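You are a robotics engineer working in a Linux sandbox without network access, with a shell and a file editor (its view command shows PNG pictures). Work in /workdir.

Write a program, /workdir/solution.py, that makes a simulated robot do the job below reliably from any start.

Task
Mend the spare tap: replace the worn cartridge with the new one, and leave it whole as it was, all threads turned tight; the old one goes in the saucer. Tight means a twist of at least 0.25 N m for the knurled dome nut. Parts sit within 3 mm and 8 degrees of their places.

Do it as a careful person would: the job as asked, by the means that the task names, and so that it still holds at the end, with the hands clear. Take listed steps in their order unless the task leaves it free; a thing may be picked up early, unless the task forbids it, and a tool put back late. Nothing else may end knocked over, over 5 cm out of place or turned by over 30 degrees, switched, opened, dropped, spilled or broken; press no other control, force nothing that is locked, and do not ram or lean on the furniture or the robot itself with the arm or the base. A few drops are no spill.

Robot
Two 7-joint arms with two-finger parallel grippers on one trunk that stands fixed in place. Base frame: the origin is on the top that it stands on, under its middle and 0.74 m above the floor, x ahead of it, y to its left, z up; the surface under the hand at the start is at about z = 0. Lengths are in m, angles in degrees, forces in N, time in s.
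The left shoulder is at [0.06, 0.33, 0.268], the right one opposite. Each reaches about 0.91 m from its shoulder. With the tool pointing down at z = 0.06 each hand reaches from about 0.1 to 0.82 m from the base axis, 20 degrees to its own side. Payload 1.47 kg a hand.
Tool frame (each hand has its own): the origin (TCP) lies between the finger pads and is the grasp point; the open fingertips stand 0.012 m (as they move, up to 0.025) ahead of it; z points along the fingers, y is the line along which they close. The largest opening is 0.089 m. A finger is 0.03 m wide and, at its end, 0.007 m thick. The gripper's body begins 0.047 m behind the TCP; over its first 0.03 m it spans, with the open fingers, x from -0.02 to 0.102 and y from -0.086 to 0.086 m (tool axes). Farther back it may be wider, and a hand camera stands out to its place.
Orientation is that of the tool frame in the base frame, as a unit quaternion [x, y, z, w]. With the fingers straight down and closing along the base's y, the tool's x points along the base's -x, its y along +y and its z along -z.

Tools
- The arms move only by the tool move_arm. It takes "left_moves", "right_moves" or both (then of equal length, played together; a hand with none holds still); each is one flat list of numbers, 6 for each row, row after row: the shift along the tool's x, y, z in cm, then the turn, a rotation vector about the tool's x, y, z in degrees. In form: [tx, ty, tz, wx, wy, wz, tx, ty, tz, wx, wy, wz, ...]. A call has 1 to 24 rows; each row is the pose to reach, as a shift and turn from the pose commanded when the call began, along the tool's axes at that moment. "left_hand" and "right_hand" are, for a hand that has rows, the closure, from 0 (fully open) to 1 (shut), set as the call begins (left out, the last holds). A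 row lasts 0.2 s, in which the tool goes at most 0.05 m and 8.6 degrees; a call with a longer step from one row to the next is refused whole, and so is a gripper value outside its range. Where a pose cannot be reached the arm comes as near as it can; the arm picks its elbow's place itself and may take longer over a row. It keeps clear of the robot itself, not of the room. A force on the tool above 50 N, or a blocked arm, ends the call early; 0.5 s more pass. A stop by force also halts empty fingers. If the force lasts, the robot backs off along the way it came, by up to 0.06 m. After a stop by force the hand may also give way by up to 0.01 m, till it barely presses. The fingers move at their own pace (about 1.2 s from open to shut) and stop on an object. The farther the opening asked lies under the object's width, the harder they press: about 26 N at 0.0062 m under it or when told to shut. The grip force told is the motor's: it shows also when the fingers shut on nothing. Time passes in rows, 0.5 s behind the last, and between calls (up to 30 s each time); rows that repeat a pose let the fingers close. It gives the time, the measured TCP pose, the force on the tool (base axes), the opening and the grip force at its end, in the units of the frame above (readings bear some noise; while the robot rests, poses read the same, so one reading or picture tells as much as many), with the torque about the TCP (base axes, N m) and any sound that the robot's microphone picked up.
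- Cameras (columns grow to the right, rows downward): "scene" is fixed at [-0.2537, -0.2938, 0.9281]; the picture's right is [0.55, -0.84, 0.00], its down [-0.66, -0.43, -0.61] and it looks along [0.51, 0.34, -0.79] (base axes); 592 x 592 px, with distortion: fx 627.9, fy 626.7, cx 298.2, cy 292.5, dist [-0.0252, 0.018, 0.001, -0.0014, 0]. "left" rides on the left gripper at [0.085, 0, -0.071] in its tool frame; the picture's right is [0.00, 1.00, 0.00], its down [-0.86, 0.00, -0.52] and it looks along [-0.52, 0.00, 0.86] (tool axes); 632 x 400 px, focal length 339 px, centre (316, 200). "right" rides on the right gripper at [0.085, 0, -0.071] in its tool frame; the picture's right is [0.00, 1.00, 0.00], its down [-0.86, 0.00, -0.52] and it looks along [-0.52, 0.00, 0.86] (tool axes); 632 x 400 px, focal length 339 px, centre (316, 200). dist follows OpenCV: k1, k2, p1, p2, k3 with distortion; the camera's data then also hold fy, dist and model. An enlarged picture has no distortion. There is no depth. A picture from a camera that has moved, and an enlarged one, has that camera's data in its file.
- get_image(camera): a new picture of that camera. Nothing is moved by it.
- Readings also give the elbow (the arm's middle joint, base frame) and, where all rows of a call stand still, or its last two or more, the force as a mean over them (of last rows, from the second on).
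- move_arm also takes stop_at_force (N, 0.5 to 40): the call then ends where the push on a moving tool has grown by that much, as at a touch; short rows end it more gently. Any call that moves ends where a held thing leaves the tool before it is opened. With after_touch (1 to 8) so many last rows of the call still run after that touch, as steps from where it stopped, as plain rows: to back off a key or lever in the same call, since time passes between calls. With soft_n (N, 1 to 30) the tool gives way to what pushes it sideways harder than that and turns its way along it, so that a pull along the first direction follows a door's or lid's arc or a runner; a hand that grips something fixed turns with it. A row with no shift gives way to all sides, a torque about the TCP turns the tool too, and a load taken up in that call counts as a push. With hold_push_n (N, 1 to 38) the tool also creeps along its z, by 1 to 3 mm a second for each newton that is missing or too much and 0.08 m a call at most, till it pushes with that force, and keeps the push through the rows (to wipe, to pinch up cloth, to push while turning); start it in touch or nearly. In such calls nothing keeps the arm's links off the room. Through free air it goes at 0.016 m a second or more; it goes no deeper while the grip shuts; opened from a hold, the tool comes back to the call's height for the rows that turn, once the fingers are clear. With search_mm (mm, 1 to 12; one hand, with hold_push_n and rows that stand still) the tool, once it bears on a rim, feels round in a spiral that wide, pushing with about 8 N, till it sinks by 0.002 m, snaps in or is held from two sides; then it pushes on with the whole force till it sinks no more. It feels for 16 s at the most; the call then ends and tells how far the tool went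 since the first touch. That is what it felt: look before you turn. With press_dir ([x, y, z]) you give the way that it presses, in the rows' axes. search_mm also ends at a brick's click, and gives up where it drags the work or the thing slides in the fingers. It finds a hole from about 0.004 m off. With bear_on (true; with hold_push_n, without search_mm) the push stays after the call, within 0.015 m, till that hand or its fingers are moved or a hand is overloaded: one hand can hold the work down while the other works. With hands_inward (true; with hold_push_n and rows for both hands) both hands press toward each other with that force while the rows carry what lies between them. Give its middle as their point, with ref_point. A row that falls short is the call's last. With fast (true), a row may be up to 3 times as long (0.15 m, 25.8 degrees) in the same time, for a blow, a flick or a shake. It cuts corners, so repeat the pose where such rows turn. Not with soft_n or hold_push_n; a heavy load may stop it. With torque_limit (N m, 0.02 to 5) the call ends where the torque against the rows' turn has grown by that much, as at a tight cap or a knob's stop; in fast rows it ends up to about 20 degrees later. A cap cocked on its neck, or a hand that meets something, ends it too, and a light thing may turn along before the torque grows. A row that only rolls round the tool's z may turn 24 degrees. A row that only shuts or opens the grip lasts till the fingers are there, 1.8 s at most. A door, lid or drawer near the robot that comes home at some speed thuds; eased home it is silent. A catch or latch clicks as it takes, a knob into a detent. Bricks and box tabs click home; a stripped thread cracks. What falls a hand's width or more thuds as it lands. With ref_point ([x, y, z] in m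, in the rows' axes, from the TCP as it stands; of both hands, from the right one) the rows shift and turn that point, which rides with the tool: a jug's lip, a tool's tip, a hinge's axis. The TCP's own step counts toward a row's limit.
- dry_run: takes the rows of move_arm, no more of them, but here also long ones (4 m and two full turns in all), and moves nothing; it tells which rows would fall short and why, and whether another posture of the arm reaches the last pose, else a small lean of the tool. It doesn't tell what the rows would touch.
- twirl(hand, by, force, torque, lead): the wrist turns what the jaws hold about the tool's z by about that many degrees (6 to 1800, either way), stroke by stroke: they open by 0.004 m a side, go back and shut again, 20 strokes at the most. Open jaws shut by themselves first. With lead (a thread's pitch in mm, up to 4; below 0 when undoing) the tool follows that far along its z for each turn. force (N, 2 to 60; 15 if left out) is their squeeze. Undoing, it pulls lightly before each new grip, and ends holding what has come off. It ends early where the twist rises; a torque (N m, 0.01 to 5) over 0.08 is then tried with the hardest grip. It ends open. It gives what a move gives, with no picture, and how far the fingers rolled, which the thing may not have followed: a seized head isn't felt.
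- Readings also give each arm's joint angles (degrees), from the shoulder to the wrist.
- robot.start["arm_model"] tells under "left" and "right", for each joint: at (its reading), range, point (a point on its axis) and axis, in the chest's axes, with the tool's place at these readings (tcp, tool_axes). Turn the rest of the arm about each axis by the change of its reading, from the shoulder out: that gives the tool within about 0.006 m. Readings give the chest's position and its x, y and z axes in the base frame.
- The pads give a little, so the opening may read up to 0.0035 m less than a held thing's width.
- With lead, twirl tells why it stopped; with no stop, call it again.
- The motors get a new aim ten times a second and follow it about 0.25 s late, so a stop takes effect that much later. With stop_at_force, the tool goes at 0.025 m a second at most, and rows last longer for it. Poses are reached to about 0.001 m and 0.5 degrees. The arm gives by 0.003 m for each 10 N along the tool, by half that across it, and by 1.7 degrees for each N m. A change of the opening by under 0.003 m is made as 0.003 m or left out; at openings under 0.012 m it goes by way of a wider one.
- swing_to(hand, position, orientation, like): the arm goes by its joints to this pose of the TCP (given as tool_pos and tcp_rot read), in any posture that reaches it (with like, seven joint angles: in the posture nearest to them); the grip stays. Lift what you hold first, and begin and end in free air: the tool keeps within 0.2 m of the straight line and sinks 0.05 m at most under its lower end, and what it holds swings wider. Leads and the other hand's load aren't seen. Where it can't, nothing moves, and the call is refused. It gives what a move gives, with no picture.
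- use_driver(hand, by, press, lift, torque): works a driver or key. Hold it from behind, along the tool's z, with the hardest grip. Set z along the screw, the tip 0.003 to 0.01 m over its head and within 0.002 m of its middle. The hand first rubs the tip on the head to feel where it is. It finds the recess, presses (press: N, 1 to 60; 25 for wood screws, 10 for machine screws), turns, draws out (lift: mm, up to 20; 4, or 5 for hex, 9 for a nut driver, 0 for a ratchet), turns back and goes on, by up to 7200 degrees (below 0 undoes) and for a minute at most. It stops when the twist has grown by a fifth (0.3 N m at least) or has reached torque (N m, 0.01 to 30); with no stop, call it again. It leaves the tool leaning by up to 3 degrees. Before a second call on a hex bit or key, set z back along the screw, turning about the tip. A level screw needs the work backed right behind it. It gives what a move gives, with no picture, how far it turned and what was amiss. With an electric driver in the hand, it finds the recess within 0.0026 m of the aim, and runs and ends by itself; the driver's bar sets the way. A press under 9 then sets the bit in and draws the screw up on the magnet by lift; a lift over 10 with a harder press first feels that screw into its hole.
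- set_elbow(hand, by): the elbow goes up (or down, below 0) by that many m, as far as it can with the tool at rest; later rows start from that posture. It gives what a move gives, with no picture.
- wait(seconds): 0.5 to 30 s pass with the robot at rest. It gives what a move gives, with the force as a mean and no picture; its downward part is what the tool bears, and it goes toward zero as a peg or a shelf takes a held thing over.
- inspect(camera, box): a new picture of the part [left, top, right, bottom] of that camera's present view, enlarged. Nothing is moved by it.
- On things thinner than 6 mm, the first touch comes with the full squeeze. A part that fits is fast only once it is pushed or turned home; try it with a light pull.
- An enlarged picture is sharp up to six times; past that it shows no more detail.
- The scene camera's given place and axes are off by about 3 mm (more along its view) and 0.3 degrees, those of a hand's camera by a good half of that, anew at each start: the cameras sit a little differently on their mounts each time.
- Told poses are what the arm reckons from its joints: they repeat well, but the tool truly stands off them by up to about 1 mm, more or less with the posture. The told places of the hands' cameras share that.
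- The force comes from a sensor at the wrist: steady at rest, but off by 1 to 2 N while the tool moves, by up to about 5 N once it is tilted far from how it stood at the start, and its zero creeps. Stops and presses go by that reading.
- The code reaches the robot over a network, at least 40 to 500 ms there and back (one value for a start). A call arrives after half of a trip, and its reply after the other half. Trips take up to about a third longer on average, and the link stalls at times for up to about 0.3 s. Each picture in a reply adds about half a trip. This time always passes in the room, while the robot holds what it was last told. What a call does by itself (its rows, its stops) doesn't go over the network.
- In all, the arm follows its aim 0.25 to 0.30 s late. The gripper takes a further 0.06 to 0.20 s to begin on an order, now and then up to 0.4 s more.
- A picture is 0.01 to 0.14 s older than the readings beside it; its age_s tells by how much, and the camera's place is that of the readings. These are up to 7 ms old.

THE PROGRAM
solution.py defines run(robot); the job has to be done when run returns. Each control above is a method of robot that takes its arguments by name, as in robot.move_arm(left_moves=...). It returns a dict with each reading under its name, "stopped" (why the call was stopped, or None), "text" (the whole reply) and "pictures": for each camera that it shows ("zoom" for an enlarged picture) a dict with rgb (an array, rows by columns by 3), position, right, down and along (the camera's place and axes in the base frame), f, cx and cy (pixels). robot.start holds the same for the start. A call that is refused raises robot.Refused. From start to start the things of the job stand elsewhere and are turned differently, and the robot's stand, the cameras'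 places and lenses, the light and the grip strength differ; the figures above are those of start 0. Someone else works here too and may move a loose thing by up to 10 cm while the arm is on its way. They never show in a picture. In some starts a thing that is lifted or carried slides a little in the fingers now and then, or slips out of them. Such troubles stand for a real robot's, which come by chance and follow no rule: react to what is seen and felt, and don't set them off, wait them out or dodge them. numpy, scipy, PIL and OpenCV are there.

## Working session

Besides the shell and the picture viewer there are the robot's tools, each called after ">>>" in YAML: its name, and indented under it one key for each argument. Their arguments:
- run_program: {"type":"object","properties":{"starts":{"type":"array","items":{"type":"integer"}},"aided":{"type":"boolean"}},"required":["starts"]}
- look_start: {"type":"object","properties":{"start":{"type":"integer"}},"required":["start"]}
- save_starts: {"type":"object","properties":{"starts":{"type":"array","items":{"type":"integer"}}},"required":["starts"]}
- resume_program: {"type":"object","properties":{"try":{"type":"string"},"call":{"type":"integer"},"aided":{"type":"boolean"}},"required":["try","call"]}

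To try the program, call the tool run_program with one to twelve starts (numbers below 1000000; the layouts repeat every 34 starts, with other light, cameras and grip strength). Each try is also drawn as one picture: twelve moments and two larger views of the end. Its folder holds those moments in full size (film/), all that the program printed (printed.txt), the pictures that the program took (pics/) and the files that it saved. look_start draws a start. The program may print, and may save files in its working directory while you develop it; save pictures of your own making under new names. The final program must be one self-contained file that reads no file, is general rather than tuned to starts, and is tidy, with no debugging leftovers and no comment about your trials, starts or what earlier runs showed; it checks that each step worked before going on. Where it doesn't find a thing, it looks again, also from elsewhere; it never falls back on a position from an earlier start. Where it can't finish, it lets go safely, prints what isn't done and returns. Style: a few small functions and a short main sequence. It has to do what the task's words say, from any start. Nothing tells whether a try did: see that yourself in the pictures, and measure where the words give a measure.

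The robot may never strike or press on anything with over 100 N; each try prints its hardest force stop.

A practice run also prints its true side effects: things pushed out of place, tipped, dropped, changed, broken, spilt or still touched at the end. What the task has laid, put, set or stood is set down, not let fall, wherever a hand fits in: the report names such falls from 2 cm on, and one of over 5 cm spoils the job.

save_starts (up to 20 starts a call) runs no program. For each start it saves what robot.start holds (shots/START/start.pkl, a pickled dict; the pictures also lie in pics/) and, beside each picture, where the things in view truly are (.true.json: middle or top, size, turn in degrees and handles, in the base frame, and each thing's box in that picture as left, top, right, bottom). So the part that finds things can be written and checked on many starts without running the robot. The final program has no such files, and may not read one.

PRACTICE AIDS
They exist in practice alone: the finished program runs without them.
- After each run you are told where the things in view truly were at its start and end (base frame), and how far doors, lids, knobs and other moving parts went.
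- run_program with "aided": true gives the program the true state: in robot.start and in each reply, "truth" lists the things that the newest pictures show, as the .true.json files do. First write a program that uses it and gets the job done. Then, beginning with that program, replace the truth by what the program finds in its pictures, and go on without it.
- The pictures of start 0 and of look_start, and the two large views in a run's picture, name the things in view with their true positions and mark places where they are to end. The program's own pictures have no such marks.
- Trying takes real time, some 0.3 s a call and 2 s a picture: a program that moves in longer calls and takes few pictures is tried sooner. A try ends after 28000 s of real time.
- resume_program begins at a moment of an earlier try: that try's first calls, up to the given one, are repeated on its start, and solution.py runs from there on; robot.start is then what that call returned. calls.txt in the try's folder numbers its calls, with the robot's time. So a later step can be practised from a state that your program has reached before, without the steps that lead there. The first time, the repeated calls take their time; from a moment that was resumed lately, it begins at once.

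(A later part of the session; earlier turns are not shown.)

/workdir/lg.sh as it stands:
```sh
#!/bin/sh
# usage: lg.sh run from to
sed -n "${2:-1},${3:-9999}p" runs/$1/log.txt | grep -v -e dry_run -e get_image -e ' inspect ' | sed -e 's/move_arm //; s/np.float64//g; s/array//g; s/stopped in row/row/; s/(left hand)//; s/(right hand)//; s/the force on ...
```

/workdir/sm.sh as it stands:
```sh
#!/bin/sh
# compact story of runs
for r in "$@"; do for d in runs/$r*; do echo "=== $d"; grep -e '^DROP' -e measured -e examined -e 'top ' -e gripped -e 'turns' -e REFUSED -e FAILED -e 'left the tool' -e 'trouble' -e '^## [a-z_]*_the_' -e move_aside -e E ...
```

>>> run_program:
  starts: [374,375,376,377,378,379,380,381,382,383,392,405]
  aided: true

```text
start 374: the program ran to its end; ended at 451 s after 244 calls; force stops 0; side effects: none; picture: runs/029_start374/film.png
truly, at the start (base frame, m): new cartridge middle [0.238, -0.064, 0.033], turned 96.0 degrees; knurled dome nut middle [0.17, 0.08, 0.128], turned -90.0 degrees; tap handle middle [0.17, 0.115, 0.165], turned -90.0 degrees; leaflet middle [0.439, 0.171, 0.133], turned -95.0 degrees; saucer middle [0.19, -0.21, 0.012], turned -90.0 degrees
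truly, at the end (base frame, m): knurled dome nut middle [0.17, 0.08, 0.128], turned -128.0 degrees; tap handle middle [0.171, 0.115, 0.165], turned -91.0 degrees; worn cartridge middle [0.188, -0.21, 0.037], turned -121.0 degrees; scrap tray top [0.19, -0.21, 0.004], turned -90.0 degrees; leaflet middle [0.439, 0.171, 0.133], turned -95.0 degrees; saucer middle [0.19, -0.21, 0.012], turned -90.0 degrees
The tap is mended.
calls 244 sim 450.8 cpu 18

start 375: the program ran to its end; ended at 518 s after 244 calls; force stops 0; side effects: none; picture: runs/029_start375/film.png
truly, at the start (base frame, m): new cartridge middle [0.048, 0.129, 0.033], turned 2.0 degrees; knurled dome nut middle [0.17, 0.08, 0.128], turned -90.0 degrees; tap handle middle [0.17, 0.115, 0.165], turned -90.0 degrees; scrap tray top [0.166, -0.138, 0.004], turned 97.0 degrees; leaflet middle [0.437, 0.176, 0.133], turned -81.0 degrees
truly, at the end (base frame, m): new cartridge middle [0.169, 0.08, 0.129], turned -88.0 degrees; knurled dome nut middle [0.17, 0.08, 0.128], turned 0.0 degrees; tap handle middle [0.169, 0.115, 0.165], turned -88.0 degrees; worn cartridge middle [0.162, -0.134, 0.037], turned -85.0 degrees; scrap tray top [0.166, -0.138, 0.004], turned 97.0 degrees; leaflet middle [0.437, 0.176, 0.133], turned -81.0 degrees; saucer middle [0.166, -0.138, 0.012], turned 97.0 degrees
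The tap is mended.
calls 244 sim 518.2 cpu 18

start 376: the program ran to its end; ended at 398 s after 244 calls; force stops 0; side effects: none; picture: runs/029_start376/film.png
truly, at the start (base frame, m): new cartridge middle [0.075, -0.079, 0.033], turned 18.0 degrees; knurled dome nut middle [0.17, 0.18, 0.128], turned -90.0 degrees; tap handle middle [0.17, 0.215, 0.165], turned -90.0 degrees; leaflet middle [0.421, 0.204, 0.133], turned -85.0 degrees
truly, at the end (base frame, m): knurled dome nut middle [0.17, 0.18, 0.128], turned 89.0 degrees; tap handle middle [0.17, 0.215, 0.165], turned -90.0 degrees; worn cartridge middle [0.185, -0.11, 0.037], turned -93.0 degrees; scrap tray top [0.19, -0.11, 0.004], turned -90.0 degrees; leaflet middle [0.421, 0.204, 0.133], turned -85.0 degrees; saucer middle [0.19, -0.11, 0.012], turned -90.0 degrees
The tap is mended.
calls 244 sim 397.8 cpu 18

start 377: the program ran to its end; ended at 496 s after 261 calls; force stops 0; side effects: none; picture: runs/029_start377/film.png
truly, at the start (base frame, m): new cartridge middle [0.036, -0.101, 0.033], turned -124.0 degrees; knurled dome nut middle [0.17, 0.13, 0.128], turned -90.0 degrees; tap handle middle [0.17, 0.165, 0.165], turned -90.0 degrees; scrap tray top [0.19, -0.021, 0.004], turned -46.0 degrees; leaflet middle [0.455, 0.174, 0.133], turned -90.0 degrees
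truly, at the end (base frame, m): knurled dome nut middle [0.17, 0.13, 0.128], turned 70.0 degrees; tap handle middle [0.17, 0.165, 0.165], turned -90.0 degrees; worn cartridge middle [0.188, -0.022, 0.037], turned -136.0 degrees; scrap tray top [0.19, -0.021, 0.004], turned -46.0 degrees; saucer middle [0.19, -0.021, 0.012], turned -46.0 degrees; leaflet middle [0.455, 0.174, 0.133], turned -90.0 degrees
Trying to press the handle on: the handle is not where it should be.
The tap is mended.
calls 261 sim 495.5 cpu 21

start 378: the program ran to its end; ended at 438 s after 238 calls; force stops 0; side effects: none; picture: runs/029_start378/film.png
truly, at the start (base frame, m): new cartridge middle [0.091, -0.04, 0.033], turned 103.0 degrees; knurled dome nut middle [0.17, 0.08, 0.128], turned -90.0 degrees; tap handle middle [0.17, 0.115, 0.165], turned -90.0 degrees; leaflet middle [0.466, 0.194, 0.133], turned -90.0 degrees
truly, at the end (base frame, m): knurled dome nut middle [0.17, 0.08, 0.128], turned -52.0 degrees; tap handle middle [0.17, 0.115, 0.165], turned -90.0 degrees; worn cartridge middle [0.187, -0.212, 0.037], turned -110.0 degrees; leaflet middle [0.466, 0.194, 0.133], turned -90.0 degrees; saucer middle [0.19, -0.21, 0.012], turned -90.0 degrees
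The tap is mended.
calls 238 sim 438.2 cpu 18

start 379: the program ran to its end; ended at 403 s after 266 calls; force stops 0; side effects: none; picture: runs/029_start379/film.png
truly, at the start (base frame, m): new cartridge middle [0.014, -0.1, 0.033], turned 91.0 degrees; knurled dome nut middle [0.17, 0.08, 0.128], turned -90.0 degrees; tap handle middle [0.17, 0.115, 0.165], turned -90.0 degrees; leaflet middle [0.456, -0.005, 0.133], turned -100.0 degrees; saucer middle [0.19, -0.21, 0.012], turned -90.0 degrees
truly, at the end (base frame, m): knurled dome nut middle [0.17, 0.08, 0.128], turned 26.0 degrees; tap handle middle [0.17, 0.115, 0.165], turned -89.0 degrees; worn cartridge middle [0.187, -0.21, 0.037], turned -49.0 degrees; scrap tray top [0.19, -0.21, 0.004], turned -90.0 degrees; leaflet middle [0.456, -0.005, 0.133], turned -100.0 degrees; saucer middle [0.19, -0.21, 0.012], turned -90.0 degrees
Trying to press the handle on: the handle is not where it should be.
The tap is mended.
calls 266 sim 402.8 cpu 21

start 380: the program ran to its end; ended at 355 s after 230 calls; force stops 0; side effects: none; picture: runs/029_start380/film.png
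truly, at the start (base frame, m): new cartridge middle [0.127, -0.074, 0.033], turned 130.0 degrees; knurled dome nut middle [0.17, 0.08, 0.128], turned -90.0 degrees; tap handle middle [0.17, 0.115, 0.165], turned -90.0 degrees; scrap tray top [0.19, -0.21, 0.004], turned -90.0 degrees; leaflet middle [0.428, 0.035, 0.133], turned -85.0 degrees
truly, at the end (base frame, m): knurled dome nut middle [0.17, 0.08, 0.128], turned 31.0 degrees; tap handle middle [0.17, 0.115, 0.165], turned -90.0 degrees; worn cartridge middle [0.188, -0.211, 0.037], turned -105.0 degrees; scrap tray top [0.19, -0.21, 0.004], turned -90.0 degrees; leaflet middle [0.428, 0.035, 0.133], turned -85.0 degrees; saucer middle [0.19, -0.21, 0.012], turned -90.0 degrees
The tap is mended.
calls 230 sim 355.4 cpu 17

start 381: the program ran to its end; ended at 452 s after 235 calls; force stops 0; side effects: none; picture: runs/029_start381/film.png
truly, at the start (base frame, m): new cartridge middle [0.111, -0.04, 0.033], turned 46.0 degrees; knurled dome nut middle [0.17, 0.08, 0.128], turned -90.0 degrees; tap handle middle [0.17, 0.115, 0.165], turned -90.0 degrees; scrap tray top [0.19, -0.21, 0.004], turned -90.0 degrees; leaflet middle [0.481, 0.131, 0.133], turned -96.0 degrees; saucer middle [0.19, -0.21, 0.012], turned -90.0 degrees
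truly, at the end (base frame, m): knurled dome nut middle [0.17, 0.08, 0.128], turned 18.0 degrees; tap handle middle [0.17, 0.115, 0.165], turned -90.0 degrees; worn cartridge middle [0.184, -0.212, 0.037], turned -122.0 degrees; scrap tray top [0.19, -0.21, 0.004], turned -90.0 degrees; leaflet middle [0.481, 0.131, 0.133], turned -96.0 degrees; saucer middle [0.19, -0.21, 0.012], turned -90.0 degrees
The tap is mended.
calls 235 sim 452.3 cpu 17

start 382: the program ran to its end; ended at 362 s after 234 calls; force stops 0; side effects: none; picture: runs/029_start382/film.png
truly, at the start (base frame, m): new cartridge middle [0.039, 0.094, 0.033], turned -101.0 degrees; knurled dome nut middle [0.17, 0.13, 0.128], turned -90.0 degrees; tap handle middle [0.17, 0.165, 0.165], turned -90.0 degrees; leaflet middle [0.429, 0.096, 0.133], turned -100.0 degrees
truly, at the end (base frame, m): knurled dome nut middle [0.17, 0.13, 0.128], turned 8.0 degrees; tap handle middle [0.17, 0.165, 0.165], turned -90.0 degrees; worn cartridge middle [0.186, -0.159, 0.037], turned -111.0 degrees; scrap tray top [0.19, -0.16, 0.004], turned -90.0 degrees; leaflet middle [0.429, 0.096, 0.133], turned -100.0 degrees; saucer middle [0.19, -0.16, 0.012], turned -90.0 degrees
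The tap is mended.
calls 234 sim 362.4 cpu 18

start 383: the program ran to its end; ended at 371 s after 238 calls; force stops 0; side effects: none; picture: runs/029_start383/film.png
truly, at the start (base frame, m): new cartridge middle [0.005, -0.125, 0.033], turned -60.0 degrees; knurled dome nut middle [0.17, -0.02, 0.128], turned -90.0 degrees; tap handle middle [0.17, 0.015, 0.165], turned -90.0 degrees; scrap tray top [0.178, -0.196, 0.004], turned 79.0 degrees; leaflet middle [0.464, -0.054, 0.133], turned -100.0 degrees; tape measure middle [0.52, -0.49, 0.033], turned -70.0 degrees
truly, at the end (base frame, m): knurled dome nut middle [0.17, -0.02, 0.128], turned 46.0 degrees; tap handle middle [0.17, 0.015, 0.165], turned -90.0 degrees; worn cartridge middle [0.173, -0.197, 0.037], turned -96.0 degrees; scrap tray top [0.178, -0.196, 0.004], turned 79.0 degrees; saucer middle [0.178, -0.196, 0.012], turned 79.0 degrees; leaflet middle [0.464, -0.054, 0.133], turned -100.0 degrees
The tap is mended.
calls 238 sim 371.1 cpu 18

start 392: the program ran to its end; ended at 471 s after 306 calls; force stops 0; side effects: none; picture: runs/029_start392/film.png
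truly, at the start (base frame, m): new cartridge middle [0.245, 0.303, 0.033], turned -146.0 degrees; knurled dome nut middle [0.08, 0.17, 0.128], turned 90.0 degrees; tap handle middle [0.08, 0.135, 0.165], turned 90.0 degrees; scrap tray top [0.06, 0.46, 0.004], turned 90.0 degrees
truly, at the end (base frame, m): knurled dome nut middle [0.08, 0.17, 0.128], turned -117.0 degrees; tap handle middle [0.08, 0.135, 0.165], turned 90.0 degrees; worn cartridge middle [0.058, 0.463, 0.037], turned -100.0 degrees; scrap tray top [0.06, 0.46, 0.004], turned 90.0 degrees; leaflet middle [-0.215, 0.143, 0.133], turned 101.0 degrees; saucer middle [0.06, 0.46, 0.012], turned 90.0 degrees
The tap is mended.
calls 306 sim 470.5 cpu 21

start 405: the program ran to its end; ended at 767 s after 405 calls; force stops 0; side effects: none; picture: runs/029_start405/film.png
truly, at the start (base frame, m): new cartridge middle [0.18, 0.292, 0.033], turned -117.0 degrees; knurled dome nut middle [0.08, 0.17, 0.128], turned 90.0 degrees; tap handle middle [0.08, 0.135, 0.165], turned 90.0 degrees; scrap tray top [0.06, 0.46, 0.004], turned 90.0 degrees
truly, at the end (base frame, m): knurled dome nut middle [0.08, 0.17, 0.128], turned 164.0 degrees; tap handle middle [0.08, 0.135, 0.165], turned 90.0 degrees; worn cartridge middle [0.057, 0.457, 0.037], turned -122.0 degrees; scrap tray top [0.06, 0.46, 0.004], turned 90.0 degrees; leaflet middle [-0.221, 0.203, 0.133], turned 98.0 degrees; saucer middle [0.06, 0.46, 0.012], turned 90.0 degrees
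Trying to take off the nut: the nut does not come up.
The tap is mended.
calls 405 sim 766.6 cpu 42
```

```bash
cd /workdir; ./lg.sh 029_start405 1 999 175 | sed -n '/take_off_the_nut/,/put_the_worn/p' | grep -v route | tail -62 | head -50;  W=150 ./sm.sh 029_start405 | grep -v 'measured'
```

```text
121 238.3 r p [0.0804 0.1705 0.1408] yaw 70.2 F [1.6 1.8 0.2] Tz 0.04 o 0.0521 g 27.4 q [ 70 12 19 118 -5 51 21] 
122 239.8 r {'h 0.26} p [0.0803 0.169 0.1407] yaw 70.3 F [-0.1 -0.1 0.6] Tz 0.0 o 0.0652 g 0.0 q [ 70 12 19 118 -5 51 21] 
123 242.1 r p [0.0804 0.1695 0.1406] yaw -70.2 F [-0.1 0. 0.4] Tz 0.01 o 0.0652 g 0.0 q [ 80 12 8 118 -2 51 159] 
124 243.2 r p [0.0806 0.1696 0.1404] yaw -70.0 F [ 0.1 -0.1 0.4] Tz 0.0 o 0.0652 g 0.1 q [ 80 12 8 118 -2 51 159] 
125 245.5 r {'h 1.0} p [0.0806 0.1695 0.1405] yaw -70.0 F [ 0.1 -0.1 0.7] Tz 0.0 o 0.0515 g 26.9 q [ 80 12 8 118 -2 51 159] 
126 247.7 r p [0.0804 0.1705 0.1412] yaw 70.3 F [1.3 2.2 0.2] Tz -0.03 o 0.0515 g 27.3 q [ 70 12 19 118 -5 51 21] 
127 249.2 r p [0.0804 0.1705 0.1412] yaw 70.5 F [ 0.5 4.6 -6.9] Tz -0.01 o 0.0515 g 27.1 q [ 70 12 19 118 -5 51 21] 
128 250.4 r p [0.0804 0.1704 0.1412] yaw 70.5 F [-0.5 2.3 0.3] Tz -0.04 o 0.0515 g 26.9 q [ 70 12 19 118 -5 51 21] 
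129 252.0 r {'h 0.26} p [0.0802 0.17 0.1417] yaw 70.5 F [0.1 0. 0.6] Tz -0.01 o 0.0647 g 0.0 q [ 70 12 19 118 -5 51 21] 
130 254.2 r p [0.0805 0.1699 0.1413] yaw -69.9 F [ 0.1 -0.4 0.3] Tz 0.01 o 0.0647 g 0.1 q [ 81 12 7 118 -2 51 159] 
131 255.4 r p [0.0806 0.1699 0.1412] yaw -69.9 F [-0.1 -0.2 0.2] Tz 0.01 o 0.0647 g 0.1 q [ 81 12 7 118 -2 51 159] 
132 257.7 r {'h 1.0} p [0.0805 0.1699 0.1413] yaw -69.9 F [-0.2 -0.4 0.3] Tz 0.0 o 0.0507 g 27.4 q [ 81 12 7 118 -2 51 159] 
133 259.9 r p [0.0805 0.1704 0.1417] yaw 70.4 F [ 0.4 -0.2 0.8] Tz -0.01 o 0.0507 g 27.1 q [ 70 12 19 117 -5 51 21] 
134 261.5 r p [0.0802 0.1699 0.146 ] yaw 70.2 F [ 0.2 -0.1 -0.6] Tz 0.0 o 0.0507 g 27.7 q [ 70 12 19 117 -5 52 21] 
## lift:
135 263.9 r {'saf': 20} p [0.0805 0.1701 0.176 ] yaw 70.2 F [ 0. -0.3 -0.5] Tz 0.0 o 0.0507 g 27.6 q [ 69 10 20 115 -4 56 20] right hand out of reach, approached as far as the
136 266.8 r {'saf': 20} p [0.0804 0.171 0.1408] yaw 70.2 F [ 0.3 0.9 -0.4] Tz 0.01 o 0.0507 g 26.9 q [ 69 12 20 117 -6 51 22] STOP row 3 : 
137 268.4 r {'h 0.22} p [0.0802 0.1702 0.1419] yaw 70.2 F [-0.1 -0.2 0.3] Tz 0.0 o 0.0683 g 0.0 q [ 69 12 20 118 -5 51 21] 
138 269.9 r p [0.0804 0.1697 0.1773] yaw 70.2 F [0.4 0.1 0.2] Tz 0.0 o 0.0683 g 0.2 q [ 68 9 20 115 -4 56 20] right hand out of reach, approached as far as the arm can: row 3 
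## trouble the nut does not come up
## trouble the nut does not come up
## trouble the nut does not come up
## clear_hands:
139 271.5 r {'h 0.09} p [0.0802 0.1697 0.1771] yaw 70.2 F [ 0.3 -0.1 0. ] Tz 0.0 o 0.0804 g 0.0 q [ 68 9 20 115 -4 56 20] 
140 272.9 r {'saf': 15} p [0.08 0.1695 0.1874] yaw 70.2 F [ 0. -0.3 0. ] Tz 0.0 o 0.0804 g 0.1 q [ 68 8 20 114 -4 58 20] 
## search:nut
## examine:nut
141 274.7 r {'h 0.0} p [0.08 0.1694 0.1874] yaw 70.2 F [0. 0.1 0.2] Tz 0.0 o 0.0885 g 0.1 q [ 68 8 20 114 -4 58 20] 
142 277.3 swing_to r p [0.0886 0.1831 0.338 ] yaw 59.9 F [ 0.1 -0.1 -0.1] Tz -0.01 o 0.0885 g 0.1 q [ 86 -4 3 108 -8 62 33] 
146 281.0 swing_to r p [0.0178 0.0963 0.4537] yaw 61.4 F [ 0.2 -0.2 0.3] Tz 0.0 o 0.0885 g 0.1 q [ 88 -13 9 96 -4 88 36] 
147 284.4 swing_to r p [-0.0392 0.1418 0.4532] yaw 176.8 F [ 0.2 -0.3 0.1] Tz 0.0 o 0.0885 g 0.1 q [ 92 2 12 79 -4 94 -73] 
148 285.8 swing_to r p [-0.0155 0.17 0.3677] yaw 180.0 F [ 0.1 -0.4 0.3] Tz -0.01 o 0.0885 g 0.0 q [ 89 6 11 87 -1 87 -81] 
152 289.3 swing_to r p [0.0413 0.1486 0.4126] yaw 156.3 F [ 0.3 -0.2 0.5] Tz 0.0 o 0.0885 g 0.1 q [ 85 2 8 84 0 94 -64] 
153 291.7 swing_to r p [0.0804 0.0886 0.3622] yaw 85.4 F [-0.1 -0.2 0.4] Tz 0.0 o 0.0885 g 0.0 q [ 78 -11 8 107 1 84 0] 
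154 294.9 swing_to r p [0.1669 0.1299 0.3683] yaw -25.1 F [ 0. -0.3 0.3] Tz 0.0 o 0.0885 g 0.0 q [ 66 -1 11 95 0 86 102] 
 locate nut 3 1.01@0.08,0.17/1 0.72@0.08,0.17/178 0.72@0.08,0.17/177 0.62@0.09,0.17/53
 examined nut [0.08 0.17 0.14] 1.01 [0.08 0.17 0.114] tilt 0 yaw -90 err [ 0.3 -0.2 -4.5] true tilt 0 yaw 138 2 s
## take_off_the_nut:
## stand_up:nut
## take_hold:nut
158 298.8 r {'h 0.22} p [0.1666 0.13 0.3683] yaw -25.0 F [-0.1 -0.4 0.3] Tz 0.0 o 0.0683 g 0.0 q [ 66 -1 11 95 0 86 102] 
159 301.0 swing_to r p [0.0803 0.1701 0.2214] yaw -44.9 F [ 0.2 -0.3 0.3] Tz -0.01 o 0.0683 g 0.0 q [102 6 -14 111 2 63 131] 
161 302.8 r {'saf': None} p [0.08 0.1694 0.1862] yaw -44.9 F [-0.1 -0.3 0.3] Tz -0.01 o 0.0683 g 0.1 q [101 8 -14 114 2 58 131] 
162 305.9 r {'saf': 8} p [0.0804 0.1699 0.1365] yaw -44.9 F [0.1 0. 0.3] Tz -0.01 o 0.0683 g 0.1 q [100 12 -13 118 3 50 130] 
163 308.2 r {'h 1.0} p [0.0804 0.1698 0.1362] yaw -44.9 F [ 0.3 -0.2 0.6] Tz 0.0 o 0.0512 g 27.0 q [100 12 -13 118 3 50 130] 
## unscrew:
164 309.8 r p [0.0804 0.1695 0.1399] yaw -44.9 F [ 0.1 -0.4 -0.6] Tz 0.0 o 0.0512 g 27.2 q [100 12 -13 118 3 50 130] 
## lift:
165 313.6 r {'saf': 20} p [0.0804 0.1697 0.2077] yaw -44.9 F [ 0.2 -0.1 -0.7] Tz -0.01 o 0.0512 g 27.5 q [ 99 7 -12 112 2 61 131] 
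## put_aside:
=== runs/029_start405
## find_the_things:
## take_off_the_handle:
## trouble the right hand has no grip on the handle
## move_aside:handle
 gripped handle w 0.0155 o 0.016 lean 0 at [0.075 0. 0.033] ways [(0, 0), (2, 5)]
 examined handle [0.25 0.11 0. ] 0.97 [0.25 0.11 0. ] tilt 0 yaw -90 err [-0.6 -2.4 -0. ] true tilt 0 yaw -90 3 s
## take_off_the_nut:
## trouble the nut does not come up
 examined nut [0.08 0.17 0.14] 1.01 [0.08 0.17 0.114] tilt 0 yaw -90 err [ 0.3 -0.2 -4.5] true tilt 0 yaw 138 2 s
## take_off_the_nut:
## put_the_worn_c._in_the_saucer:
## fit_the_new_c.:
217 swing_to REFUSED it found no way there; nothing moved
219 swing_to REFUSED it found no way there; nothing moved
222 swing_to REFUSED it found no way there; nothing moved
225 swing_to REFUSED it found no way there; nothing moved
227 swing_to REFUSED it found no way there; nothing moved
228 swing_to REFUSED it found no way there; nothing moved
 examined new c. [0.18 0.29 0. ] 1.05 [0.181 0.289 0. ] tilt 0 yaw -3 err [ 2.6 -2.9 -0.5] true tilt 0 yaw 153 3 s
## move_aside:new c.
 gripped new c. w 0.0355 o 0.0347 lean 15 at [-0.001 -0. 0.024] ways [(1, 0), (2, 5)]
 examined new c. [0.2 0.14 0. ] 0.99 [0.2 0.14 0. ] tilt 0 yaw -145 err [-0.5 -0.8 -0.5] true tilt 0 yaw -144 2 s
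 top ((-0.0005999999999999894), False)
## screw_the_nut_on_tight:
 turns 2.9930555555555554
## press_the_handle_on:
 top ((0.0007999999999999952), True)
```

```bash
cd /workdir && cat mk.sh && wc -l dev/*.py solution.py && ls runs | tail -30
```

```text
#!/bin/sh
cd /workdir/dev && cat head.py kin.py parts.py arm.py see.py bench.py look.py "$@" > ../solution.py && python3 -m py_compile ../solution.py
   118 dev/aid.py
   225 dev/arm.py
    43 dev/base.py
   134 dev/bench.py
    20 dev/data.py
    75 dev/drop.py
    10 dev/e0.py
    24 dev/e1.py
    29 dev/edge.py
    36 dev/fake.py
    88 dev/head.py
   441 dev/job.py
    99 dev/kin.py
   101 dev/kin_old.py
    11 dev/lay.py
   210 dev/look.py
    12 dev/meas.py
    32 dev/ov.py
    18 dev/ov2.py
   100 dev/parts.py
    19 dev/rest.py
   175 dev/see.py
    12 dev/show.py
    20 dev/slip.py
     7 dev/sub.py
    21 dev/t_close.py
    13 dev/t_hover.py
    33 dev/t_kin.py
    27 dev/t_post.py
     6 dev/t_r2.py
    15 dev/t_right.py
    24 dev/t_route.py
    29 dev/t_see.py
    15 dev/t_survey.py
    17 dev/t_tap.py
    17 dev/t_tap2.py
    14 dev/t_wide.py
    18 dev/tri.py
    21 dev/tumble.py
    47 dev/x1.py
  1590 solution.py
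  3966 total
027_start351
027_start352
027_start353
027_start354
027_start356
027_start357
028_start353
028_start359
028_start361
028_start362
028_start363
028_start364
028_start366
028_start367
028_start368
028_start369
028_start370
028_start373
029_start374
029_start375
029_start376
029_start377
029_start378
029_start379
029_start380
029_start381
029_start382
029_start383
029_start392
029_start405
```

```bash
cd /workdir && cat dev/head.py dev/job.py
```

```text
"""Mend the spare tap.

Handle, nut and worn cartridge come off in turn; the worn cartridge goes into the saucer; the new one goes in with
its lug in the slot; the nut is screwed down tight and the handle pressed home. Every part is found by matching a
model of its edges to the pictures, and every step is checked by grip, touch, sound or sight. A part that slips
or has been moved is looked for, stood up and taken again. The main sequence is `run`, at the end.
"""
import time
from contextlib import suppress
from dataclasses import dataclass, replace
from itertools import islice

import cv2
import numpy as np
from numpy.linalg import inv, norm
from scipy import ndimage
from scipy.optimize import least_squares
from scipy.sparse.csgraph import dijkstra
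from scipy.spatial.distance import cdist
from scipy.spatial.transform import Rotation as Rot

WIDE = 0.089  # the gripper's largest opening
RISE = 0.085  # how far back from a grip the hand hovers
CARRY = 0.075  # the height at which a part passes over any other that stands on the bench
PLAY = 0.018  # how much wider than a part the jaws open
TALL, SLANT = 0.28, 0.4  # the leaflet's height, and how it leans back; assumed for whatever else stands on the bench
PARKED = np.radians([-150, 0, 90, 75, 0, 105, 0])  # the posture of an arm that keeps out of the way
TIGHT = 0.36  # the twist to which the nut is turned: 0.25 N m and a margin for the sensor's error
PATIENCE = 3600  # seconds of moving and computing after which no step is tried again
RANDOM = np.random.default_rng(0)


class Trouble(Exception):
    """A step did not work out."""


class Blocked(Trouble):
    """An arm has no way to where it should go."""


# ---------------------------------------------------------------- geometry

def frame(position=(0, 0, 0), axes=np.eye(3)):
    pose = np.eye(4)
    pose[:3, :3], pose[:3, 3] = axes, position
    return pose


def turn(axis, degrees):
    return frame(axes=Rot.from_euler(axis, degrees, degrees=True).as_matrix())


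def up(height):
    return frame((0, 0, height))


def standing(x, y, z, yaw):
    return frame((x, y, z)) @ turn("z", yaw)


def spun(pose, step=45):
    """The pose turned about the vertical through its origin, all the way round."""
    return [frame(pose[:3, 3], turn("z", yaw)[:3, :3] @ pose[:3, :3]) for yaw in range(0, 360, step)]


def tilt_of(pose):
    return np.degrees(np.arccos(np.clip(pose[2, 2], -1, 1)))


def yaw_of(pose):
    return np.degrees(np.arctan2(pose[1, 0], pose[0, 0]))


def apply(pose, points):
    return np.asarray(points) @ pose[:3, :3].T + pose[:3, 3]


def step_between(start, end):
    """Shift (m) and rotation vector (degrees) from one pose to the other, in the first one's axes."""
    step = inv(start) @ end
    return step[:3, 3], Rot.from_matrix(step[:3, :3]).as_rotvec(degrees=True)


def cheapest(costs, count):
    """The indices of so many of the least finite costs."""
    return np.argsort(costs)[:min(count, np.isfinite(costs).sum())]


# ---------------------------------------------------------------- handling

def on_tap(place):
    return place[2, 3] > 0.085


def headroom(name, place):
    """How high above its place a part is carried in and out."""
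    return PARTS[name].draw + 0.02 if on_tap(place) else CARRY


def effort(arm, grips, width, places):
    """For each grip, the cost of the best posture at one of the places."""
    goals = [place @ grip for grip in grips for place in places]
    return arm.postures(goals, width + PLAY, seeds=12, alone=True)[1].reshape(len(grips), -1).min(1)


def lowest(pose, balls):
    return (apply(pose, balls[:, :3])[:, 2] - balls[:, 3]).min()


def ways_down(name, grip, width):
    """Costs and attitudes in which a part so held can be set down and comes to rest, the most upright first."""
    part, hand, ways = PARTS[name], np.vstack([hand_balls(width), hand_balls(width + PLAY)]), []
    for axis, lean in [("y", lean) for lean in range(-35, 80, 5)] + [("x", lean) for lean in range(-60, 61, 5) if lean]:
        pose = part.set_on(np.zeros(3), DOWN @ turn(axis, lean) @ inv(grip))
        tilt = tilt_of(pose)
        rest = 0 if tilt < part.topple else 90 if 68 < tilt < 100 else 180 if tilt > 150 else None
        if rest is not None and lowest(pose @ grip, hand) > -0.004 and (name != "handle" or abs(pose[2, 0]) < 0.3):
            ways.append((0.5 * rest + 0.3 * abs(tilt - rest) + 0.005 * lean ** 2, pose))
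    return sorted(ways, key=lambda way: way[0])


def rough_grips(name, place, width):
    """Grips on a part, however it lies, at its holds of that width; they cost more the less they hold and set right."""
    part, grips, costs = PARTS[name], [], []
    ajar, shut = hand_balls(width + PLAY), hand_balls(width)
    floor, skin = min(part.foot(place)[2], 0.126), part.edges[::3, 0]
    shifts = [frame((x, 0, -z)) for z in np.arange(0.01, 0.03, 0.003) for x in np.arange(-0.016, 0.017, 0.004)]

    def purchase(grip):
        """How much of the hold lies between the pads."""
        x, y, z = (points := apply(inv(grip), skin)).T
        under_finger = (abs(x) < 0.018) & (abs(abs(y) - width / 2 - 0.014) < 0.012) & (z < 0.027)
        if under_finger.any() or gaps(points[None], 0, ajar)[0] < 0.002 or lowest(place @ grip, shut) < floor + 0.002:
            return 0
        x, _, z = apply(inv(grip) @ hold, np.linspace((0, 0, -0.01), (0, 0, 0.01), 11)).T
        return ((abs(x) < 0.013) & (z < 0.019)).mean() - 0.5 * abs(x.mean()) - 0.5 * abs(z.mean() - 0.012)

    for hold in part.holds[width]:
        if abs((place @ hold)[2, 1]) < (0.2 if width > 0.02 else 0.6):
            down = np.degrees(np.arctan2(*-(place @ hold)[2, [0, 2]]))
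            for lean in range(-30, 70, 15):
                grip = max((hold @ turn("y", down + lean) @ shift for shift in shifts), key=purchase)
                if purchase(grip) > 0.3:
                    righting = min((cost for cost, _ in ways_down(name, grip, width)), default=100)
                    grips.append(grip)
                    costs.append(20 * (1 - purchase(grip)) + min(righting, 100))
    return grips, np.array(costs)


def best_grips(arm, name, rough=False, targets=None):
    """The least cost of gripping the part and having it at one of the targets, and the width and grips for that."""
    part, place, found = PARTS[name], arm.bench.places[name], [(np.inf, 0, [])]
    arm.bench.wanted = name
    for width in part.holds if rough else [part.width]:
        grips, costs = rough_grips(name, place, width) if rough else (part.grips, 0)
        if grips:
            costs += effort(arm, grips, width, [place]) + RANDOM.uniform(0, 2 * rough + arm.bench.tries, len(grips))
            if targets:
                costs += np.minimum(effort(arm, grips, width, targets), 50)
            found.append((costs.min(), width, [grip for grip, cost in zip(grips, costs) if cost <= costs.min() + 1.5]))
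    return min(found, key=lambda choice: choice[0])


def take_hold(arm, name, rough=False, targets=None):
    """Hover over the part, see where it is now, and shut the jaws on it."""
    bench = arm.bench
    for _ in range(5):
        place = planned = bench.places[name]
        _, width, grips = best_grips(arm, name, rough, targets)
        if not grips:
            raise Blocked(f"the {arm.side} hand has no grip on the {name}")
        arm.jaws(width + PLAY)
        grip = grips[arm.approach([place @ grip for grip in grips], width + PLAY)]
        if not on_tap(place):
            place = measure(bench, arm.side, bench.picture(arm.side), name, place)
            if place is None:
                raise bench.lose(name)
        shift, spin = step_between(planned, place)
        there = norm(shift) < 0.012 and norm(spin) < 15
        bench.places[name] = place = planned if there and tilt_of(planned) > 1 else place
        if there:
            break
    else:
        raise Trouble(f"the {name} was never found twice in one place")
    goal = place @ grip
    arm.move(goal @ up(-0.05), stop_at_force=12 if rough else None)
    if arm.move(goal, stop_at_force=8)["stopped"] and norm(arm.pose[:3, 3] - goal[:3, 3]) > 0.005 * rough:
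        raise bench.lose(name)
    arm.jaws(0)
    arm.holds, arm.grip, arm.width, arm.rough = name, inv(bench.places.pop(name)) @ arm.pose, width, rough
    check_hold(arm)


def release(arm):
    """Note that the part has left the hand, about where the hand is; its name."""
    name, arm.holds = arm.holds, None
    arm.bench.places[name] = arm.pose @ inv(arm.grip)
    return name


def check_hold(arm):
    if abs(arm["opening"] - arm.width) > 0.0045:
        raise arm.bench.lose(release(arm))


def lift(arm):
    """Draw the part up, straight and slowly, till it is free."""
    name, place = arm.holds, arm.pose @ inv(arm.grip)
    goal = up(headroom(name, place)) @ arm.pose
    arm.move(goal, step=0.005, stop_at_force=20)
    check_hold(arm)
    if arm.pose[2, 3] < goal[2, 3] - 0.01:
        arm.move(place @ arm.grip, stop_at_force=20)
        let_go(arm, place)
        arm.bench.lose(name)
        raise Trouble(f"the {name} does not come up")


def carry_over(arm, places):
    """Bring the held part over one of the places, and return that one."""
    above = up(headroom(arm.holds, places[0]))
    try:
        return places[arm.approach([place @ arm.grip for place in places], arm.width + PLAY, above)]
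    finally:
        check_hold(arm)


def feel_down(arm, place, start):
    """Lower the held part toward the place till it touches; how far above the place it then is."""
    goal = place @ arm.grip
    arm.settle(up(headroom(arm.holds, place)) @ goal)
    touched = (arm.move(up(start) @ goal, stop_at_force=6)["stopped"]
               or arm.move(up(-0.018 if arm.rough else -0.008) @ goal, step=0.0015, stop_at_force=3)["stopped"])
    check_hold(arm)
    return arm.pose[2, 3] - goal[2, 3] if touched else -np.inf


def let_go(arm, place):
    arm.bench.places[release(arm)] = place
    arm.jaws(arm.width + PLAY)
    arm.move(arm.pose @ up(-RISE))


def set_down(arm, place, within=0.025):
    """Lower the part that hovers over the place, and let go if it meets the surface there."""
    if not -0.02 < feel_down(arm, place, 0.008) < within:
        arm.move(up(CARRY) @ place @ arm.grip)
        return False
    let_go(arm, place)
    return True


def places_aside(arm):
    """Sets of places on free spots for the held part: the more upright and the easier to reach, the sooner."""
    bench, name = arm.bench, arm.holds
    spots = list(islice(bench.free_spots(bench.arms if bench.tries else [arm]), 12))
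    ways = ways_down(name, arm.grip, arm.width)
    for _, attitude in ways[:3] + ways[3::4]:
        choices = [[frame(spot) @ turn("z", yaw) @ attitude for yaw in range(0, 360, 30)] for spot, _ in spots]
        choices = [[place for place in places if bench.has_room(name, place)] for places in choices]
        costs = [effort(arm, [arm.grip], arm.width, places)[0] - 40 * merit if places else np.inf
                 for places, (_, merit) in zip(choices, spots)]
        yield from (choices[k] for k in cheapest(costs, 2))


def put_aside(arm):
    """Set the held part on a free spot of the bench, as upright as the grip allows; failing that, straight below."""
    bench, name = arm.bench, arm.holds
    for places in places_aside(arm):
        with suppress(Blocked):
            if set_down(arm, carry_over(arm, places)):
                break
    else:
        arm.move(up(-arm.pose[2, 3]) @ arm.pose, step=0.004, stop_at_force=4)
        let_go(arm, arm.pose @ inv(arm.grip))
        raise bench.lose(name)
    bench.places[name] = standing(*bench.places[name][:2, 3], 0, yaw_of(bench.places[name]))
    if arm.rough:
        bench.lose(name)


def move_aside(bench, name):
    """Take the part, however it lies and with whichever arm, to a free spot."""
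    arm = best_arm(bench, lambda arm: best_grips(arm, name, rough=True)[0])
    take_hold(arm, name, rough=True)
    lift(arm)
    put_aside(arm)
    search(bench, name)


def stand_up(bench, name):
    """Stand a part that has fallen over, or into the saucer, on a free spot."""
    for _ in range(5):
        place = bench.places[name]
        if tilt_of(place) < 1 and not bench.in_saucer(PARTS[name].foot(place), 0.02):
            return
        move_aside(bench, name)
    raise Trouble(f"the {name} cannot be stood up")


def fetch(bench, name, targets=None):
    """Take the part up by its proper grip, first moving it if it stands awkwardly; the arm that holds it."""
    for _ in range(3):
        stand_up(bench, name)
        with suppress(Blocked):
            arm = best_arm(bench, lambda arm: best_grips(arm, name, targets=targets)[0] if targets else 0)
            take_hold(arm, name, targets=targets)
            lift(arm)
            return arm
        move_aside(bench, name)
    raise Trouble(f"the {name} cannot be taken")


def insert(arm, within):
    """Lower the held part into its seat and let go; where it catches on the mouth, feel round for the way in."""
    seat = carry_over(arm, [seat_of(arm.bench, arm.holds)])
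    height = feel_down(arm, seat, PARTS[arm.holds].draw + 0.012)
    if height > within:
        arm.rows([[0.0] * 6] * 3, hold_push_n=10, search_mm=4, press_dir=(-arm.pose[2, :3]).tolist())
        height = arm.pose[2, 3] - (seat @ arm.grip)[2, 3]
    if not -0.004 < height < within:
        lift(arm)
        raise Trouble(f"the {arm.holds} does not go in")
    let_go(arm, seat)


def press_on(arm, top, force):
    """Press with shut fingers on what stands on the tap; how far above `top` they met it, and whether it snapped."""
    goal = standing(*arm.bench.places["tap"][:2, 3], top + 0.025, yaw_of(arm.aim)) @ DOWN
    arm.jaws(0)
    arm.move(up(0.03) @ goal)
    arm.move(up(-0.004) @ goal, step=0.002, stop_at_force=4)
    met = arm.pose[2, 3] - goal[2, 3]
    reply = arm.rows([[0.0] * 6] * 8, hold_push_n=force)
    arm.move(up(0.06) @ goal)
    return met, "snap" in reply["text"]


def feel_axis(arm):
    """Jaws that are shut on the nut draw the tool onto the tap's axis, along the line on which they close."""
    tap, across = arm.bench.places["tap"], arm.pose[:2, 1]
    tap[:2, 3] += 0.5 * across * (across @ (arm.pose[:2, 3] - tap[:2, 3]))


def wind_back(arm, way, height):
    """Open, roll back, and shut on the nut again at that height; how far the hand can then roll that way."""
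    opening = arm.width + 0.014
    arm.jaws(opening)
    low, high = arm.free_roll(opening)
    arm.roll(high if way < 0 else low)
    arm.settle(standing(*arm.bench.places["tap"][:2, 3], height, yaw_of(arm.aim)) @ DOWN)
    arm.jaws(0)
    check_hold(arm)
    feel_axis(arm)
    return way * (high - low)


def comes_off(arm):
    """Try the nut with a light pull."""
    start, height = arm.aim, arm.pose[2, 3]
    arm.move(up(0.004) @ start, step=0.002)
    if arm.pose[2, 3] > height + 0.002:
        return True
    arm.move(start)
    return False


def unscrew(arm, turns):
    """Undo the gripped nut by at least so many turns and till it comes off, and lift it."""
    height, done = arm.aim[2, 3], 0
    while done < turns or not comes_off(arm):
        if done > 8:
            raise Trouble("the nut does not come undone")
        stroke = wind_back(arm, -1, height + PITCH * done)
        arm.roll(stroke, sink=PITCH * stroke / 360)
        feel_axis(arm)
        done -= stroke / 360
    lift(arm)


def screw_down(arm, height):
    """Turn the gripped nut down till it resists; the number of turns."""
    done = 0
    while done < 8:
        stroke = wind_back(arm, 1, height + PITCH * max(0, 3 - done))
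        before = arm.q[6]
        stopped = arm.roll(stroke, hold_push_n=4, torque_limit=0.2)["stopped"]
        done += abs(arm.q[6] - before) / (2 * np.pi)
        if stopped:
            return done
    raise Trouble("the nut does not take on the thread")


# ---------------------------------------------------------------- the steps

def find_the_things(bench):
    bench.places.clear()
    survey(bench)

    def cost(arm):
        nut, new = (best_grips(arm, name)[0] for name in ("nut", "new cartridge"))
        saucer = effort(arm, CARTRIDGE.grips, CARTRIDGE.width, spun(bench.places["saucer"], 90)).min()
        return 2 * nut + min(new, 15) + min(saucer, 6)

    bench.main = None
    bench.main = best_arm(bench, cost)
    calibrate(bench.main)


def take_off_the_handle(bench):
    stand_up(bench, "handle")
    if on_tap(bench.places["handle"]):
        put_aside(fetch(bench, "handle"))


def take_off_the_nut(bench):
    stand_up(bench, "nut")
    if on_tap(bench.places["nut"]):
        arm = best_arm(bench, lambda arm: 0)
        take_hold(arm, "nut")
        unscrew(arm, 2.5 * (bench.tries == 0))
        put_aside(arm)


def put_the_worn_cartridge_in_the_saucer(bench):
    name = "worn cartridge"
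    if bench.tries > 3 and bench.in_saucer(CARTRIDGE.foot(bench.places[name]), -0.01):
        return
    arm = fetch(bench, name, spun(bench.places["saucer"]))
    for _ in range(4):
        planned = bench.places["saucer"]
        place = carry_over(arm, spun(up(0.004) @ planned))
        seen = measure(bench, arm.side, bench.picture(arm.side), "saucer", planned)
        if seen is None or norm(seen[:2, 3] - planned[:2, 3]) < 0.012:
            break
        bench.places["saucer"] = seen
    if not set_down(arm, place, 0.015):
        raise bench.lose("saucer")
    confirm(arm, name)
    confirm(arm, "saucer")
    if not bench.in_saucer(CARTRIDGE.foot(bench.places[name]), -0.01):
        raise Trouble("the worn cartridge is not in the saucer")


def fit_the_new_cartridge(bench):
    name = "new cartridge"
    if not bench.tries:
        bench.lose(name)
        search(bench, name)
    if not bench.lug_seen:
        move_aside(bench, name)
    arm = fetch(bench, name, [seat_of(bench, name)])
    insert(arm, 0.009)
    met, _ = press_on(arm, STEM_TOP, 8)
    if not -0.0035 < met < 0.002:
        raise bench.lose(name)


def screw_the_nut_on_tight(bench):
    seat = seat_of(bench, "nut")
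    if norm(bench.places["nut"][:3, 3] - seat[:3, 3]) < 0.007:
        arm = best_arm(bench, lambda arm: 0)
        take_hold(arm, "nut")
        unscrew(arm, 0)
    else:
        arm = fetch(bench, "nut")
    seat = carry_over(arm, spun(seat))
    if not 0 < feel_down(arm, seat, 0.035) < 0.016:
        raise Trouble("the nut does not sit on the thread")
    turns = screw_down(arm, (seat @ arm.grip)[2, 3])
    if turns < 2.2:
        unscrew(arm, turns)
        raise Trouble("the nut stuck early")
    for _ in range(10):
        if arm["torque"][2] > TIGHT:
            return let_go(arm, seat)
        arm.roll(2.5, step=1)
    raise Trouble("the nut does not come tight")


def press_the_handle_on(bench):
    arm = fetch(bench, "handle", [seat_of(bench, "handle")])
    insert(arm, 0.011)
    if not any(press_on(arm, HUB_TOP, force)[1] for force in (26, 34)):
        raise bench.lose("handle")


def clear_hands(bench):
    """Leave both hands empty and in free air."""
    for arm in bench.arms:
        if arm.holds:
            if arm.pose[2, 3] < 0.17:
                lift(arm)
            put_aside(arm)
        elif arm.pose[2, 3] < 0.22:
            arm.jaws(max(arm["opening"] + 0.012, 0.03))
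            arm.move(arm.pose @ up(-0.06), stop_at_force=15)


def title(step):
    return step.__name__.replace("_", " ")


def attempt(step, bench):
    """Do the step; after any trouble clear the hands, find what is lost, and try again."""
    for bench.tries in range(12):
        try:
            if bench.tries:
                clear_hands(bench)
            for name in list(bench.lost):
                search(bench, name)
            step(bench)
            return True
        except (Trouble, ValueError) as trouble:
            print(f"Trying to {title(step)}: {trouble}.")
            if bench.out_of_time():
                break
    return False


def run(robot):
    bench = Bench(robot)
    steps = [find_the_things, take_off_the_handle, take_off_the_nut, put_the_worn_cartridge_in_the_saucer,
             fit_the_new_cartridge, screw_the_nut_on_tight, press_the_handle_on]
    while steps and attempt(steps[0], bench):
        steps.pop(0)
    with suppress(Trouble):
        clear_hands(bench)
    print(f"Not done: {', '.join(map(title, steps))}." if steps else "The tap is mended.")
```

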